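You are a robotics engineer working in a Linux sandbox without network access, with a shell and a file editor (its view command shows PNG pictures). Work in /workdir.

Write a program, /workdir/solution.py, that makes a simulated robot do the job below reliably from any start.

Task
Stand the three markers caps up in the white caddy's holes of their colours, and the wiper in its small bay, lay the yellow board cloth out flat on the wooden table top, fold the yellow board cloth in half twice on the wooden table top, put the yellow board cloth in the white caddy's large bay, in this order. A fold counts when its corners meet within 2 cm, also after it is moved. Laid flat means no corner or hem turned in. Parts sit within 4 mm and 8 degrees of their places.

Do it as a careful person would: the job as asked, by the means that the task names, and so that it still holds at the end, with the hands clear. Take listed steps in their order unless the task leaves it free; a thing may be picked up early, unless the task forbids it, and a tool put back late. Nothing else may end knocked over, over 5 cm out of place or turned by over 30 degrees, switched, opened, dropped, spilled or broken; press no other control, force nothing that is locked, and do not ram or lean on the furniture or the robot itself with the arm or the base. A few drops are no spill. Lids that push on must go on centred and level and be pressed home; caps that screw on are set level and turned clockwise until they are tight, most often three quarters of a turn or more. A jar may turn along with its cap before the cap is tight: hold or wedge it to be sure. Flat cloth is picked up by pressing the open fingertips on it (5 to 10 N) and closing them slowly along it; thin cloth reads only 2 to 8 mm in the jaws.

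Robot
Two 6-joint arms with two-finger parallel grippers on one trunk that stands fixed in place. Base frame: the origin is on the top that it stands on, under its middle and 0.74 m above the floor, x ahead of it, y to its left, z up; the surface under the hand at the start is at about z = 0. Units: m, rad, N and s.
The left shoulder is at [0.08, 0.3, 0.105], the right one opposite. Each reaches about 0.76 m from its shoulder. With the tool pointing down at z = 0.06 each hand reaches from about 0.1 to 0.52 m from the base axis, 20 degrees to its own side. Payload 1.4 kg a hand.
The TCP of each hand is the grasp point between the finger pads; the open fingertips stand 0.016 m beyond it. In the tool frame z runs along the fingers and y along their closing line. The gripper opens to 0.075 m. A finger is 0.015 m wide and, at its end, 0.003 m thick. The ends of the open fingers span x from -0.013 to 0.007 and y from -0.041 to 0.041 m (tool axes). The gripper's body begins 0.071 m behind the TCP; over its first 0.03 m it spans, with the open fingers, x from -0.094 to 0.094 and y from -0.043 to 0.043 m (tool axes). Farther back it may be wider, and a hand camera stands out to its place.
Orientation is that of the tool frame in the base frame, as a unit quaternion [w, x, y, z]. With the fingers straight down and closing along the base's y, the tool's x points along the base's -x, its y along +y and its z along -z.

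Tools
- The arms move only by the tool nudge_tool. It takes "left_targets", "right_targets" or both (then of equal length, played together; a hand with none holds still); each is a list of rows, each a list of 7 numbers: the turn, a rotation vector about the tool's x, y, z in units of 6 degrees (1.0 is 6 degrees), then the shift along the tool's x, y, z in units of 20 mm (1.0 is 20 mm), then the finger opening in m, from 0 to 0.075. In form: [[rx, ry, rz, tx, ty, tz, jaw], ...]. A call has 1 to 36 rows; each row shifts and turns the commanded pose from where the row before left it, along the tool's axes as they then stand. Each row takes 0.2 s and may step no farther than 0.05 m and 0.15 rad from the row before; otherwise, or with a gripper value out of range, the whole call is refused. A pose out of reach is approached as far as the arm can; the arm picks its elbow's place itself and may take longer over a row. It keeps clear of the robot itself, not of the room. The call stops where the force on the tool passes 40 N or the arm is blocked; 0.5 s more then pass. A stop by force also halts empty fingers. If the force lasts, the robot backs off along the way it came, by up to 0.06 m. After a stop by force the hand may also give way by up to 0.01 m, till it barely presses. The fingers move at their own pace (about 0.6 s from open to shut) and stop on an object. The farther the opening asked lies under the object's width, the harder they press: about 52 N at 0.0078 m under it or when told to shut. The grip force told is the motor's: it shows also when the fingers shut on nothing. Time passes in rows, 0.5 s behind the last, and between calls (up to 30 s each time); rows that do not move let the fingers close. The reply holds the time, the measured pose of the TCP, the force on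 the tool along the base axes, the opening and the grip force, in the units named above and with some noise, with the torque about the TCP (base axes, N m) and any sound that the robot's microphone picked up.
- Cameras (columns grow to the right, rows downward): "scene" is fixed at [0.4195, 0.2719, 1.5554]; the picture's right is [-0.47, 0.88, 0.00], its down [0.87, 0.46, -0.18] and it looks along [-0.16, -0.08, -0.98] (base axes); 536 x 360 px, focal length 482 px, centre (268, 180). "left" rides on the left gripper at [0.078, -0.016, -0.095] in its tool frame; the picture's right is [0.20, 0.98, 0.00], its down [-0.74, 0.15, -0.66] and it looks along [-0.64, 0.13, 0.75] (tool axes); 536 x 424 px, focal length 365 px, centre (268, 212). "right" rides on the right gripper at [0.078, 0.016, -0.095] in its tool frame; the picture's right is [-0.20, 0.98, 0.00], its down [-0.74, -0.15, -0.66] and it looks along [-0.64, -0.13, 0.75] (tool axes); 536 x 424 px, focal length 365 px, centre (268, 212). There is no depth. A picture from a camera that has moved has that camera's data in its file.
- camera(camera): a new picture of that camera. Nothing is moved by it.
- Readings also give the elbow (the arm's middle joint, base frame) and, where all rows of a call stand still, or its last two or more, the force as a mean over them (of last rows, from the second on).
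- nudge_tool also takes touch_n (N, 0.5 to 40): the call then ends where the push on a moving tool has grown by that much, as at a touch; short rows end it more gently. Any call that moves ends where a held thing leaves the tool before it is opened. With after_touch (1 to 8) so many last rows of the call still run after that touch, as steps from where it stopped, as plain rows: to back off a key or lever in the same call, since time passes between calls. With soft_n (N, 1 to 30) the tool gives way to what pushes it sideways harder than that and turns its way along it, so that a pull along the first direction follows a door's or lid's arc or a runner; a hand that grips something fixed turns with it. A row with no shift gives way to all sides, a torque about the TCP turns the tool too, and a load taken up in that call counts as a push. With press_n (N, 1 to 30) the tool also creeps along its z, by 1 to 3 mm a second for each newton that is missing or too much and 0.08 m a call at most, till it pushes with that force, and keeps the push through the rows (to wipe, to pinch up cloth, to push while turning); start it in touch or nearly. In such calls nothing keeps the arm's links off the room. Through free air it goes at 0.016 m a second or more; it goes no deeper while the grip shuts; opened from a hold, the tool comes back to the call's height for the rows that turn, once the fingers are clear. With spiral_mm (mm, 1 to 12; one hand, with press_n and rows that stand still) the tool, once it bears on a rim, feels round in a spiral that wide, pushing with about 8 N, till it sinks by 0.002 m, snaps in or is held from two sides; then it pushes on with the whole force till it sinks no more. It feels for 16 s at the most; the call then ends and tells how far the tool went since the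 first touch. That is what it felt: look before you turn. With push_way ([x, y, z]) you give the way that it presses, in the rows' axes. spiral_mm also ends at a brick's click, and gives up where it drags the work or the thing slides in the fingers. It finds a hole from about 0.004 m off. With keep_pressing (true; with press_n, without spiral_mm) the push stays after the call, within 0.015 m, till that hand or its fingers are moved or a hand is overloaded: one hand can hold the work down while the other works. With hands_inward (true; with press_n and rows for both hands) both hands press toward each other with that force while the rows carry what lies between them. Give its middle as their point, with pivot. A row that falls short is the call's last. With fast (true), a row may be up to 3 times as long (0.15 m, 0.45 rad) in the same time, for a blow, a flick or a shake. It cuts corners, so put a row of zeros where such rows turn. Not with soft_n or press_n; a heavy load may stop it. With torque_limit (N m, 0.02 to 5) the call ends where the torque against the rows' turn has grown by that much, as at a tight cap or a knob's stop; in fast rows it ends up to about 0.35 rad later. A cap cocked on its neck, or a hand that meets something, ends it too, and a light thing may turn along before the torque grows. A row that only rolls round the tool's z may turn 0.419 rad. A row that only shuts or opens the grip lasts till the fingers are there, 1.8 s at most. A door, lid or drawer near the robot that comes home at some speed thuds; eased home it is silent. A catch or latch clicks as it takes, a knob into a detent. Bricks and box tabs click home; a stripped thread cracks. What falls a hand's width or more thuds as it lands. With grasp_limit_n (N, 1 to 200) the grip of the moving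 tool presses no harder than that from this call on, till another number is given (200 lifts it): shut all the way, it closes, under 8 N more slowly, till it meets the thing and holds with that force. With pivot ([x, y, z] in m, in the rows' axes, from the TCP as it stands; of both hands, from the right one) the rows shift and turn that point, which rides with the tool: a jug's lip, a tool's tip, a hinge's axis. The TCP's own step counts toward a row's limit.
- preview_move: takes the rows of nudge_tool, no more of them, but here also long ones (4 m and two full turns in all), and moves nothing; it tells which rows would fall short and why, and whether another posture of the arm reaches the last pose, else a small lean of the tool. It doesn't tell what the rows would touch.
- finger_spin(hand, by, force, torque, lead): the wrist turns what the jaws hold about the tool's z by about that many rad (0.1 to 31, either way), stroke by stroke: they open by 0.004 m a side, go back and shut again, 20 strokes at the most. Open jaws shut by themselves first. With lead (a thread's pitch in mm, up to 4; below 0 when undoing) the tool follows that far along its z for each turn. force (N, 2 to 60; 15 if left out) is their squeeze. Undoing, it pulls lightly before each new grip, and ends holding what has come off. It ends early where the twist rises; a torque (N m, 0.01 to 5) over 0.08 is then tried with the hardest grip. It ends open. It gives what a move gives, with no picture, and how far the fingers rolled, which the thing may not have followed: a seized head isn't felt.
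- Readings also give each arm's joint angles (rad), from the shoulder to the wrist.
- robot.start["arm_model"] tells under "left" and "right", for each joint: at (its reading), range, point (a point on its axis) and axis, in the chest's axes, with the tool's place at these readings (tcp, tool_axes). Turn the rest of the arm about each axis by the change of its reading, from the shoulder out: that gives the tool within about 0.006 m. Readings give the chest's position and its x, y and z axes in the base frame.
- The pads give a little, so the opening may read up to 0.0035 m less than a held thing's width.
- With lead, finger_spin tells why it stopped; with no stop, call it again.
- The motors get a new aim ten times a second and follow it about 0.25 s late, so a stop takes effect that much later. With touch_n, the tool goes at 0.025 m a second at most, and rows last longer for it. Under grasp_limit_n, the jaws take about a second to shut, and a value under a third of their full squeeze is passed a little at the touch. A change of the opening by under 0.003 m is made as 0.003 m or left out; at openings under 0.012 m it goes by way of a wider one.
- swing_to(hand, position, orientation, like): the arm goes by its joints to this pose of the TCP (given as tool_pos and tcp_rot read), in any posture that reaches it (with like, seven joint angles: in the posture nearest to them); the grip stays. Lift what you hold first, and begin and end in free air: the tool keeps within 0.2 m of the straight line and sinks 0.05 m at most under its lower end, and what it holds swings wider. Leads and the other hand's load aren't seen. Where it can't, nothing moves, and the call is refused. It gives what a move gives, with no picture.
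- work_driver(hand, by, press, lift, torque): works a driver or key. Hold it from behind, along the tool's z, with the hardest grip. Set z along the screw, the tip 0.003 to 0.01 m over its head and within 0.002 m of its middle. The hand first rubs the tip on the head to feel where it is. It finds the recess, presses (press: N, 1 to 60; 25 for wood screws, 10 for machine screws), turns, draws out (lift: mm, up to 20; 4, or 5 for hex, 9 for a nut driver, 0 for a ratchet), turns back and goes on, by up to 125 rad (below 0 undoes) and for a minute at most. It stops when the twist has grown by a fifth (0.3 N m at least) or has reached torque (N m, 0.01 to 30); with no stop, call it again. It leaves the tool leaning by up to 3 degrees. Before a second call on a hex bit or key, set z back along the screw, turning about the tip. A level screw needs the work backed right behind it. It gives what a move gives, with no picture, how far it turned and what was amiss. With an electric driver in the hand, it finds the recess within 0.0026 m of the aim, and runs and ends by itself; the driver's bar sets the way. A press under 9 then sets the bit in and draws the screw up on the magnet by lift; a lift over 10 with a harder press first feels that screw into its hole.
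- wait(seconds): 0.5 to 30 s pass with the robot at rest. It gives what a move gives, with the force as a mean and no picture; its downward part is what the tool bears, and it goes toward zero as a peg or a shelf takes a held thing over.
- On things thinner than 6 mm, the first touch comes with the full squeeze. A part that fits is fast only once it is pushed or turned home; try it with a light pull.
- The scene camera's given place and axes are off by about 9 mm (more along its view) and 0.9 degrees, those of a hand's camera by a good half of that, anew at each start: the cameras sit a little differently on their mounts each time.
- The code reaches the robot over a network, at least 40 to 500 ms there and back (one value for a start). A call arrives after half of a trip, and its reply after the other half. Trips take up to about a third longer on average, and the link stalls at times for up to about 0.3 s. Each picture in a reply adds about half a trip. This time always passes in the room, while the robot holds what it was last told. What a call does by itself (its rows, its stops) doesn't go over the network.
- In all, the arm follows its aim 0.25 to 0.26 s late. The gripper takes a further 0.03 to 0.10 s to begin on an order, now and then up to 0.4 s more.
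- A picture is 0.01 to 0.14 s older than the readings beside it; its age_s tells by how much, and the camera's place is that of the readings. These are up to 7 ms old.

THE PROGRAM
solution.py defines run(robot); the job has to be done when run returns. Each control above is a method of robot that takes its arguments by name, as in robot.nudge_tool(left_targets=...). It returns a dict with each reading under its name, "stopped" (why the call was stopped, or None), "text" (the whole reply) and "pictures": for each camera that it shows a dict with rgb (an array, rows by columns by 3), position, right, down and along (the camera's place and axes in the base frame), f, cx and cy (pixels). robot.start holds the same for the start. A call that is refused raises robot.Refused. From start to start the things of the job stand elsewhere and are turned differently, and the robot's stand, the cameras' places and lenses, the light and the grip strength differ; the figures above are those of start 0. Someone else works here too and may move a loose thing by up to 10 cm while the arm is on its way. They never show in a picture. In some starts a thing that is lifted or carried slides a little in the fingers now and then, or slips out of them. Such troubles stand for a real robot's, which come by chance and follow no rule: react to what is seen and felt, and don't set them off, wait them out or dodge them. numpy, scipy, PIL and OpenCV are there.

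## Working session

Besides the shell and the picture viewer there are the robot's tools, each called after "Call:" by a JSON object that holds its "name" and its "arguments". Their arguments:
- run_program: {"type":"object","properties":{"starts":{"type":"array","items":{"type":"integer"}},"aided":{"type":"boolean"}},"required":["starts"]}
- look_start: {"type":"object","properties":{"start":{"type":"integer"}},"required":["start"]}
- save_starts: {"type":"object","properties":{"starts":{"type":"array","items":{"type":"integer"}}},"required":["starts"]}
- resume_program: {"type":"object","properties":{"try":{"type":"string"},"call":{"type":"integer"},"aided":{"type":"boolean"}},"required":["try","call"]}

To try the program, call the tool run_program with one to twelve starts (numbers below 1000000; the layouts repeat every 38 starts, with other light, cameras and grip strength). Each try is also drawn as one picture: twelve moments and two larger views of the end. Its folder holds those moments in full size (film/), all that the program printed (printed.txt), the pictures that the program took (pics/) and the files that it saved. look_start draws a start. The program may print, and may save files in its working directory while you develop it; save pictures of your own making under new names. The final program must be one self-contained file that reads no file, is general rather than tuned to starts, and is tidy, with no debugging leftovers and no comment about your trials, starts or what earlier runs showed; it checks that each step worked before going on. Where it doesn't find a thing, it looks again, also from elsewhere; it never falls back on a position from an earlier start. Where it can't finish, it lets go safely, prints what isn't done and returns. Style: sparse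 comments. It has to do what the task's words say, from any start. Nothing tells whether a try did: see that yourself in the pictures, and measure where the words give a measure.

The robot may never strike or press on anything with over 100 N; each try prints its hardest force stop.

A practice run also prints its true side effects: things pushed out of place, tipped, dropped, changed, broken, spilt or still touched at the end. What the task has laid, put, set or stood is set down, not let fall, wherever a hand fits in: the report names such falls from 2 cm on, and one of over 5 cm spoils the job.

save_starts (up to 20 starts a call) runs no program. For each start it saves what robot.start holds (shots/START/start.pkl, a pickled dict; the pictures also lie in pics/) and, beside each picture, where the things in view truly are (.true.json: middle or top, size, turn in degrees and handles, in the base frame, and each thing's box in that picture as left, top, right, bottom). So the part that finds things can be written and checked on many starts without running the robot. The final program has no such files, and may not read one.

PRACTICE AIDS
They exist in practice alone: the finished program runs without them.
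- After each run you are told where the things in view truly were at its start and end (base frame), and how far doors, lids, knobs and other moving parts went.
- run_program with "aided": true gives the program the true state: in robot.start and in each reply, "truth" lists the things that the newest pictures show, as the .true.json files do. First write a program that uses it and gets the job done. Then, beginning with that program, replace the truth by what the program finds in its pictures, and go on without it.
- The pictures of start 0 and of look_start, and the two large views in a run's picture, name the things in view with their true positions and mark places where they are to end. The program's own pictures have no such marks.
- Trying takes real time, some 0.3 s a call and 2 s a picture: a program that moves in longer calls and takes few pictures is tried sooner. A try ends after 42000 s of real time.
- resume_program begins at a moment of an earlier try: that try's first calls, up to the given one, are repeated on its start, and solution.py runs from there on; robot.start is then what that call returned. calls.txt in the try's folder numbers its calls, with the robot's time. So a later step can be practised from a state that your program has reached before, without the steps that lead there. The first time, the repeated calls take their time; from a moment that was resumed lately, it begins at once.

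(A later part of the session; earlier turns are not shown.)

```bash
cd /workdir; ls; ls dev dev/src; wc -l dev/src/*
```

```text
__pycache__
dev
pics
runs
shots
solution.py
start0
view
dev:
allpics.sh
build.sh
cal3.pkl
cn.sh
cu.py
cu_075.pkl
cv.py
dbg.py
dbgc.py
dry.py
dry2.py
dryrun.sh
e1.py
e2.py
e3.py
e4.py
e5.py
ed.py
edge.py
exp_air.py
exp_all.py
exp_c1.py
exp_c10.py
exp_c11.py
exp_c12.py
exp_c13.py
exp_c2.py
exp_c3.py
exp_c4.py
exp_c5.py
exp_c6.py
exp_c7.py
exp_c8.py
exp_c9.py
exp_c9_carry.py
exp_cal.py
exp_d1.py
exp_d2.py
exp_f1.py
exp_grasp.py
exp_p.py
exp_parts.py
exp_r.py
exp_r1.py
exp_s1.py
exp_s2.py
exp_s3.py
exp_s4.py
exp_s5.py
exp_s6.py
exp_s7.py
exp_s8.py
exp_t3.py
exp_tmp.py
exp_w.py
exp_w1.py
exp_w2.py
exp_w3.py
geo1.py
geo2.py
geo3.py
hooks.py
k1.py
kin.py
last.sh
lastn.sh
lg.sh
lib.py
mock.py
mock2.py
mont.py
multi.py
old
ov.py
pics.py
pl.py
pl2.py
pl3.py
poses.pkl
poses2.pkl
queue.txt
sc.py
sheet.py
show.py
src
sum.py
t1.py
t10.py
t11.py
t12.py
t13.py
t14.py
t15.py
t16.py
t17.py
t18.py
t19.py
t2.py
t20.py
t21.py
t22.py
t3.py
t30.py
t31.py
t32.py
t33.py
t34.py
t35.py
t4.py
t40.py
t41.py
t42.py
t43.py
t44.py
t45.py
t46.py
t47.py
t48.py
t49.py
t5.py
t50.py
t51.py
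t52.py
t53.py
t54.py
t55.py
t56.py
t57.py
t58.py
t59.py
t6.py
t60.py
t61.py
t62.py
t63.py
t64.py
t65.py
t66.py
t67.py
t68.py
t69.py
t7.py
t70.py
t71.py
t72.py
t73.py
t74.py
t75.py
t76.py
t77.py
t78.py
t8.py
t9.py
tops.py

dev/src:
a_base.py
b_motion.py
c_vision.py
d_things.py
e_calibration.py
f_bench.py
g_parts.py
h_outline.py
i_hands.py
j_cloth.py
k_main.py
   232 dev/src/a_base.py
   174 dev/src/b_motion.py
   231 dev/src/c_vision.py
   233 dev/src/d_things.py
    67 dev/src/e_calibration.py
   106 dev/src/f_bench.py
   257 dev/src/g_parts.py
   144 dev/src/h_outline.py
   380 dev/src/i_hands.py
   283 dev/src/j_cloth.py
    19 dev/src/k_main.py
  2126 total
```

```bash
cd /workdir; cat dev/src/i_hands.py
```

```text
FINGER_END = np.array([0.003, 0, TIP])
UPRIGHT = STILL = np.zeros(3)
WRIST_TURN = rad(102)
BACKED = frame([0, 0, -0.03], np.eye(3))


def tips_of(arm):
    return apply(arm.pose, FINGER_END)


def tilt_of(arm):
    """The turn that takes an upright hand to this one the shortest way."""
    fingers = arm.pose[:3, 2]
    return unit(np.cross(-UP, fingers)) * np.arccos(np.clip(-fingers[2], -1, 1))


def yaw_of(arm):
    return bearing(-rot(-tilt_of(arm)) @ arm.pose[:3, 0])


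def toward(way, angle):
    """The tilt that swings the fingertips this way."""
    return np.cross(way, UP) * angle


def with_tips_at(point, axes):
    return frame(point - axes @ FINGER_END, axes)


def downward(poses):
    """The way down in the axes of hands that are posed alike."""
    return unit(sum(-pose[2, :3] for pose in poses)).tolist()


def holds_cloth(arm):
    return arm.jaw == 0 and arm.width > 0.00015 and arm.squeeze > 4


def hanging_tip(view, line):
    """Where the lowest point of the hanging cloth is seen, as far off as this upright line, and how wide the cloth looks
    just above it; or None. Cloth seen at a glancing angle is as pale as wood, so only what is above the horizon counts."""
    camera = view.camera
    way, rays = at_height(line - camera.position, 0), camera.rays(np.dstack(np.indices(view.clear.shape)[::-1]))
    points = camera.position + rays * (way @ way / np.maximum(rays @ way, 1e-6))[..., None]
    aside = (points - line) @ np.cross(UP, unit(way))
    zone = (view.clear > 0.5) & (np.abs(aside) < 0.13) & (points[..., 2] > camera.position[2] - 0.004)
    labels, count = ndimage.label(zone & (view.likeness("yellowish") > 0.5))
    cloth = (labels > 0) & (np.bincount(labels[view.likeness("yellow") > 0.5], minlength=count + 1)[labels] >= 30)
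    if not cloth.any():
        return None
    points, aside = points[cloth], aside[cloth]
    lowest = points[:, 2].argmin()
    band = (np.abs(points[:, 2] - points[lowest, 2] - 0.018) < 0.002) & (np.abs(aside - aside[lowest]) < 0.04)
    return points[lowest], np.ptp(aside[band]) if band.any() else 0.0


def edge_on(sights):
    """The yaw along which a flap looks narrowest, from ways that it was seen along and its widths."""
    yaws = rad(np.arange(0, 180, 5))
    shapes = np.abs(np.sin(yaws[:, None] - [bearing(way) for _, way, _ in sights])) + 0.15
    return yaws[np.argmax(shapes @ [width for *_, width in sights] / np.linalg.norm(shapes, axis=1))]


class Grasp:
    """Where to take the cloth: across a point of its outline, closing along the way inward. One fingertip comes down
    on the table, a gap before the outline, the other one so deep on the cloth. With no yaw given it may close askew."""

    def __init__(self, point, inward, depth=0.021, gap=0.008, tilt=rad(2.8), yaw=None, lean=0.0):
        self.point, self.inward, self.yaw, self.lean = point, inward, yaw, lean
        self.jaw, self.gap, self.tilt = depth + gap, gap, tilt

    def poses(self, arm):
        out, is_free = unit(self.point - arm.base), self.yaw is None
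        wanted = bearing(out) if is_free else self.yaw
        options = (product((0, 15, -15, 30, -30, 45, -45), (0, 5, -5, 10, -10, 15, 20, 25, -15, -20), (0, 180)) if is_free
                   else product((0, 10, -10, 20, -20), range(0, 25, 4), [0]))
        for turn, lean, flip in rad(sorted(options, key=lambda option: np.abs(option) @ [1.5, 1.2, 0.1])):
            inward = rot(turn * UP) @ self.inward
            yaw = wanted + wrap(bearing(inward) + np.pi / 2 - wanted, np.pi) + flip
            axes = rot(toward(inward, self.tilt)) @ pointing(UP, yaw, self.lean + lean)[:3, :3]
            yield with_tips_at(self.point - inward * self.gap + axes[:, 1] * np.sign(axes[:, 1] @ inward) * self.jaw / 2, axes)


def first_in_reach(arm, poses, margin):
    """The first of these grasps that the hand can hover over, press down in and lift."""
    for pose in poses:
        joints = arm.solve(pose @ BACKED, margin=margin)
        if joints is not None and all(arm.solve(shifted(pose, z * UP), joints, margin) is not None for z in (-0.003, 0.014)):
            return pose
    raise Setback(f"the {arm.side} hand cannot reach the cloth")


class Hands:
    """Looks at, pinches and carries cloth."""

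    def __init__(self, bench):
        self.bench, self.body = bench, bench.body
        self.left, self.right = bench.left, bench.right

    def postures(self, arm, rows):
        """Joint readings for rows of fingertip position, yaw and tilt, leaning outward by as little more as it takes."""
        route, lean = [arm.joints], 0.0
        for row in rows:
            out, axes = unit(at_height(row, 0) - arm.base), rot(row[4:]) @ pointing(UP, row[3])[:3, :3]
            for lean in np.arange(max(lean - rad(7.5), 0), rad(116), rad(2.5)):
                joints = arm.solve(with_tips_at(row[:3], rot(toward(out, lean)) @ axes), route[-1], 0.06)
                if joints is not None:
                    break
            else:
                raise Setback(f"the {arm.side} hand cannot reach {np.round(row[:3], 2)}")
            route.append(joints)
        return route

    def carry(self, routes, speed=0.15):
        """Moves the fingertips in straight lines through each arm's list of (point, yaw, tilt)."""
        stops = {arm: np.array([np.hstack(stop) for stop in [(tips_of(arm), yaw_of(arm), tilt_of(arm))] + route])
                 for arm, route in routes.items()}
        counts = np.max([np.linalg.norm(np.diff(rows[:, :3], axis=0), axis=1) for rows in stops.values()], 0) // 0.03 + 1
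        joints = {}
        for arm, rows in stops.items():
            out = np.array([bearing(row[:3] - arm.base) for row in rows])
            rows[:, 3] = out + wrap(rows[:, 3] - out)
            rows[1:, 3] = np.clip(rows[:, 3], out - WRIST_TURN, out + WRIST_TURN)[1:]
            joints[arm] = self.postures(arm, np.concatenate([np.linspace(a, b, int(count) + 1)[1:]
                                                             for a, b, count in zip(rows, rows[1:], counts)]))
        holding, done = [arm for arm in routes if holds_cloth(arm)], 0
        for _ in range(3):
            stopped = self.body.follow({arm: route[min(done + 1, len(route) - 1):] for arm, route in joints.items()}, speed)
            if not all(map(holds_cloth, holding)):
                raise Setback("the cloth slipped out")
            if not stopped:
                return
            done = int(np.argmin(sum(np.linalg.norm(np.subtract(route, arm.joints), axis=1) for arm, route in joints.items())))
        raise Setback(stopped)

    def shift(self, arms, step):
        self.carry({arm: [(tips_of(arm) + step, yaw_of(arm), tilt_of(arm))] for arm in arms})

    def let_go(self, arms, jaw=0.04, aside=STILL):
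        """Opens the jaws and lifts the hands. Moving aside meanwhile gives a hem room to spring flat."""
        self.body.grip({arm: 0.013 if aside.any() else jaw for arm in arms})
        for arm in arms:
            arm.jaw = jaw
        if aside.any():
            self.shift(arms, aside)
        self.shift(arms, 0.05 * UP + aside)

    def touch(self, places, z):
        """Lays the shut fingertips on each arm's point. They come in an arc, going the given way, to push over what stands up."""
        for arm in places:
            arm.jaw = 0.004
        for arc in ([(0.03, 0.04)], [(0.024, 0.026), (0.012, 0.012), (0, 0), (0, -0.001)]):
            self.carry({arm: [(at_height(point - way * back, z + height), yaw_of(arm), tilt_of(arm)) for back, height in arc]
                        for arm, (point, way) in places.items()}, 0.1)

    def pat(self, places, z):
        self.touch(places, z - 0.004)
        self.shift(places, 0.035 * UP)

    def stroke(self, routes):
        """Slides the fingertips through each arm's steps, pressing lightly, and lifts them."""
        counts = np.max([np.linalg.norm(route, axis=1) for route in routes.values()], 0) // 0.011 + 1
        paths = {arm: np.cumsum([STILL] * 3 + [step / count for step, count in zip(route, counts) for _ in range(int(count))], 0)
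                 for arm, route in routes.items()}
        self.body.play({arm: [shifted(arm.read_pose, step) for step in path] for arm, path in paths.items()},
                       press_n=2, push_way=downward(arm.pose for arm in routes))
        self.body.play({arm: [shifted(arm.read_pose, height * UP) for height in (0.015, 0.03, 0.05)] for arm in routes})

    def sight(self, arm, corner, way, out, z):
        """Where a corner that points this way and outward truly is, as far as the hand's camera shows it."""
        outline = Outline([self.look(arm)], z)
        hem, tip = outline.edge(corner - 0.024 * out, -way, 0.045), outline.tip(way + out)
        if hem is not None:
            corner = corner + way * ((hem - corner) @ way)
        if tip is not None and distance(tip.tip, corner) < 0.025:
            corner = corner + out * ((tip.tip - corner) @ out + 0.002)
        return corner

    def scoop(self, grasps, z=0.002):
        """Takes the cloth; a hand that has closed on nothing tries again, a little deeper."""
        missed = grasps
        for _ in range(3):
            poses = self.hover(missed, z)
            self.pinch(missed, poses)
            missed = {arm: grasp for arm, grasp in grasps.items() if not holds_cloth(arm)}
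            if not missed:
                return
            for grasp in missed.values():
                grasp.jaw += 0.004
        raise Setback("the fingers closed on nothing")

    def pluck(self, arm, point):
        """Pinches up the top layer of the cloth at this point."""
        for turn, half in ((90, 0.018), (90, 0.022), (110, 0.022), (70, 0.026)):
            grasp = Grasp(point, heading(bearing(point - arm.base) + rad(turn)), half, half, 0.0)
            pose, arm.jaw = first_in_reach(arm, grasp.poses(arm), 0.04), grasp.jaw
            self.body.travel({arm: pose @ BACKED})
            self.pinch({arm: grasp}, {arm: pose})
            if holds_cloth(arm):
                return
        raise Setback("the fingers closed on nothing")

    def hover(self, grasps, z):
        """Brings the open hands over their grasps and looks where the outline is. Returns the poses to press in."""
        for arm, grasp in grasps.items():
            arm.jaw = grasp.jaw
        self.body.travel({arm: first_in_reach(arm, grasp.poses(arm), 0.04) @ BACKED for arm, grasp in grasps.items()})
        poses = {}
        for arm, grasp in grasps.items():
            grasp.point = Outline([self.look(arm)], z).edge(grasp.point, grasp.inward)
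            if grasp.point is None:
                raise Setback("the cloth has moved")
            axes = arm.pose[:3, :3]
            poses[arm] = first_in_reach(arm, sorted(grasp.poses(arm), key=lambda pose: distance(pose[:3, :3], axes)), 0.0)
        return poses

    def pinch(self, grasps, poses):
        """Presses the open fingertips down, closes them and lifts them a little."""
        body = self.body
        body.glide({arm: [shifted(pose, 0.01 * UP), shifted(pose, -0.003 * UP)] for arm, pose in poses.items()}, 0.07)
        press = dict(press_n=6, push_way=downward(poses.values()))
        body.grip({arm: arm.jaw for arm in poses}, 2, **press)
        for arm, grasp in grasps.items():
            grasp.point = at_height(tips_of(arm), 0) + grasp.inward * ((grasp.point - tips_of(arm)) @ grasp.inward)
        for rows in (1, 2, 2, 2):
            if not body.grip({arm: 0.0 for arm in poses}, rows, **press):
                break
        # Pressing leaves the aim far under the table top; a call of its own brings it back.
        lift = ((0.012, 0), (0.024, 0.002), (0.034, 0.007))
        body.play({arm: [shifted(arm.read_pose, height * UP + slack * grasp.inward) for height, slack in lift] for arm, grasp in grasps.items()})

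    def shovel(self, arm, point, inward, z):
        """Slides one finger, nearly flat, under a fold, shuts the jaws and turns the hand upright. No layer is dragged."""
        body, grasp = self.body, Grasp(point, inward, 0.038, 0.012, yaw=bearing(inward) + np.pi / 2)
        self.hover({arm: grasp}, z)
        grasp.tilt = rad(68)
        pose = first_in_reach(arm, grasp.poses(arm), 0.04)
        try:
            body.go(arm, shifted(pose, 0.025 * UP))
            body.go(arm, shifted(pose, 0.002 * UP), speed=0.05)
            press = dict(press_n=2, push_way=downward([pose]))
            body.grip({arm: arm.jaw}, 2, **press)
            body.play({arm: [shifted(arm.read_pose, inward * 0.038 * min(k / 7, 1)) for k in range(1, 9)]}, **press)
            body.play({arm: [shifted(arm.read_pose, -0.0012 * k * UP) for k in range(1, 5)]}, [0.75, 0.5, 0.25, 0])
            body.grip({arm: 0.0})
            if not holds_cloth(arm) or arm.width < 0.0025:
                body.grip({arm: 0.02})
                body.go(arm, shifted(arm.pose, -0.045 * inward), speed=0.08)
                raise Setback("the finger did not get under the cloth")
        finally:
            self.carry({arm: [(at_height(tips_of(arm) - back * inward, 0.035), yaw_of(arm), tilt)
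                              for back, tilt in ((0.01, tilt_of(arm)), (0.03, UPRIGHT))]})

    def catch(self, arm, top):
        """Takes the lowest corner of the cloth that hangs from this point, with the jaws along its faces."""
        tip, out, sights, jammed = top - 0.35 * UP, bearing(top - arm.base), {}, np.inf
        arm.jaw = JAW_OPEN
        for count, turn in enumerate(rad([-25, 10, 45, 10] * 4)):
            self.body.travel({arm: arm.within_reach(pointing(tip - 0.125 * heading(out + turn) + 0.025 * UP, out + turn, rad(75)))})
            view = self.look(arm)
            eye, seen, miss = view.camera.position, hanging_tip(view, tip), np.inf
            if seen is None or seen[0][2] < eye[2]:
                tip = tip + 0.07 * UP if seen is None else seen[0] - 0.04 * UP
            else:
                sights[turn] = (eye, unit(seen[0] - eye), seen[1])
                tip, miss = crossing([sight[:2] for sight in sights.values()]) if len(sights) > 1 else (seen[0], np.inf)
            tip = np.clip(tip, top - [0.08, 0.08, 0.42], top + [0.08, 0.08, -0.2])
            if len(sights) == 3 and miss < 0.006 + 0.0006 * count:
                jammed, sights = self.close_on(arm, tip, edge_on(sights.values()), jammed), {}
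                if holds_cloth(arm):
                    return
        raise Setback("the hanging corner was not caught")

    def close_on(self, arm, tip, best, jammed):
        """Shuts the jaws on the hanging tip, along a yaw near the best one, which it returns. The hand comes from below,
        so that it pushes nothing aside, and lets go unless it holds the tip flat."""
        options = product(bearing(tip - arm.base) + rad(np.arange(-55, 61, 5)), rad([116, 110, 104, 98, 90]))
        for yaw, lean in sorted(options, key=lambda way: abs(wrap(way[0] - best, np.pi)) - 2 * way[1] + (abs(way[0] - jammed) < 0.6)):
            axes = pointing(UP, yaw, lean)[:3, :3]
            grasp = frame(tip - axes @ [0.003, 0, 0], axes)
            back = shifted(grasp, -0.1 * heading(yaw) - 0.015 * UP)
            postures = (arm.solve(pose, margin=0.06) for pose in (grasp, back))
            if apply(back, HAND_POINTS)[:, 2].min() > 0.065 and all(
                    joints is not None and self.body.gap(self.left.joints, joints) > ARM_GAP for joints in postures):
                self.body.travel({arm: back})
                self.body.go(arm, grasp, speed=0.08)
                self.body.play({arm: [arm.read_pose] * 4}, [0.75, 0.5, 0.25, 0])
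                if not holds_cloth(arm) or arm.width > 0.0045:
                    self.body.grip({arm: JAW_OPEN})
                    self.body.go(arm, back)
                return yaw
        raise Setback("the hanging corner is out of reach")

    def look(self, arm=None):
        view = self.bench.look(arm)
        for other in (self.left, self.right):
            if other is not arm:
                view.hide(other.skeleton(other.joints), 0.055)
        return view

    def viewpoint(self, arm, point):
        """Joint readings that have the point in the upper half of the picture, clear of the fingers."""
        out, near = bearing(point - arm.base), 0.215 - distance(point[:2], arm.base[:2])
        yaw = out - np.sign(arm.base[1]) * rad(75) * (near > 0)
        for lean in rad(np.arange(0, 60, 3)):
            pose = pointing(0.125 * UP, yaw, lean)
            eye = pose @ arm.mount
            ray = eye[:3, :3] @ [0, -0.28, 1]
            pose = shifted(pose, at_height(point - eye[:3, 3] + ray * eye[2, 3] / ray[2], 0) + max(near, 0) * heading(out))
            joints = arm.solve(self.body.over_posts(pose), margin=0.04)
            if joints is not None:
                return joints
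        raise Setback(f"the {arm.side} hand cannot look at {np.round(point, 2)}")

    def peer(self, arm, point, inward):
        """A slanting view of the point, from outside and close by, right between the open fingers."""
        ray, out, wanted = unit(FINGER_END - arm.mount[:3, 3]), unit(at_height(point, 0) - arm.base), unit(inward - 1.7 * UP)
        options = [(rot(toward(out, lean)) @ pointing(UP, bearing(inward) + turn, pitch)[:3, :3], lean)
                   for turn, lean, pitch in rad(list(product(range(-72, 73, 8), range(0, 49, 8), range(-24, 25, 6))))]
        for axes, _ in sorted(options, key=lambda option: distance(option[0] @ ray, wanted) + 0.15 * option[1])[:250]:
            way, lowest = axes @ ray, ((HAND_POINTS - FINGER_END) @ axes[2]).min()
            joints = arm.solve(with_tips_at(point + way * (0.043 - point[2] - lowest) / way[2], axes), margin=0.06)
            if joints is not None:
                arm.jaw = JAW_OPEN
                self.body.travel({arm: joints})
                return self.look(arm)
        raise Setback(f"the {arm.side} hand cannot look at {np.round(point, 2)}")

    def look_at(self, points):
        """A view of each arm's point."""
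        postures = {arm: self.viewpoint(arm, point) for arm, point in points.items()}
        if len(points) > 1 and self.body.gap(postures[self.left], postures[self.right]) < ARM_GAP:
            return [view for arm in points for view in self.look_at({arm: points[arm]})]
        for arm in points:
            arm.jaw = JAW_OPEN
        self.body.travel(postures)
        return [self.look(arm) for arm in points]

    def look_around(self, points, divide=0.08):
        """Views of all the points, each by the arm on its side of the divide."""
        queues = {self.left: [p for p in points if p[1] > divide], self.right: [p for p in points if p[1] <= divide]}
        views = []
        while any(queues.values()):
            views += self.look_at({arm: queue.pop(0) for arm, queue in queues.items() if queue})
        return views

    def measure(self, points, z=0.002, divide=0.08):
        """The cloth's whole outline. The looks begin at these points."""
        views, visited = self.look_around(points, divide), list(points)
        if not views or Outline(views).share < 0.07:
            self.look()
            self.bench.views = self.bench.views[:1]
            visited.append(self.bench.search("cloth", cloth_middle, ["yellow"]))
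            views += self.look_around(visited[-1:], divide)
        for _ in range(5):
            outline = Outline(views, z)
            blind = outline.points[outline.ranges > 0.4]
            novelty = np.linalg.norm(blind[:, None] - visited, axis=2).min(1)
            if len(blind) < 12 or novelty.max() < 0.05:
                break
            visited.append(blind[np.argsort(novelty)[len(blind) * 3 // 4]])
            views += self.look_around(visited[-1:], divide)
        outline = Outline(views, z)
        if outline.share < 0.07:
            raise Setback("the cloth has moved")
        return outline

    def find_tip(self, arm, way, near):
        """The corner of the cloth that reaches farthest this way."""
        views = []
        for _ in range(5):
            views += self.look_at({arm: near})
            outline = Outline(views)
            corner = outline.tip(way)
            if corner is not None and distance(corner.tip, near) < 0.05:
                return corner
            near = outline.points[np.argmax(outline.points @ way)] if outline.found else near - 0.08 * way
        raise Setback("no corner was found")
```

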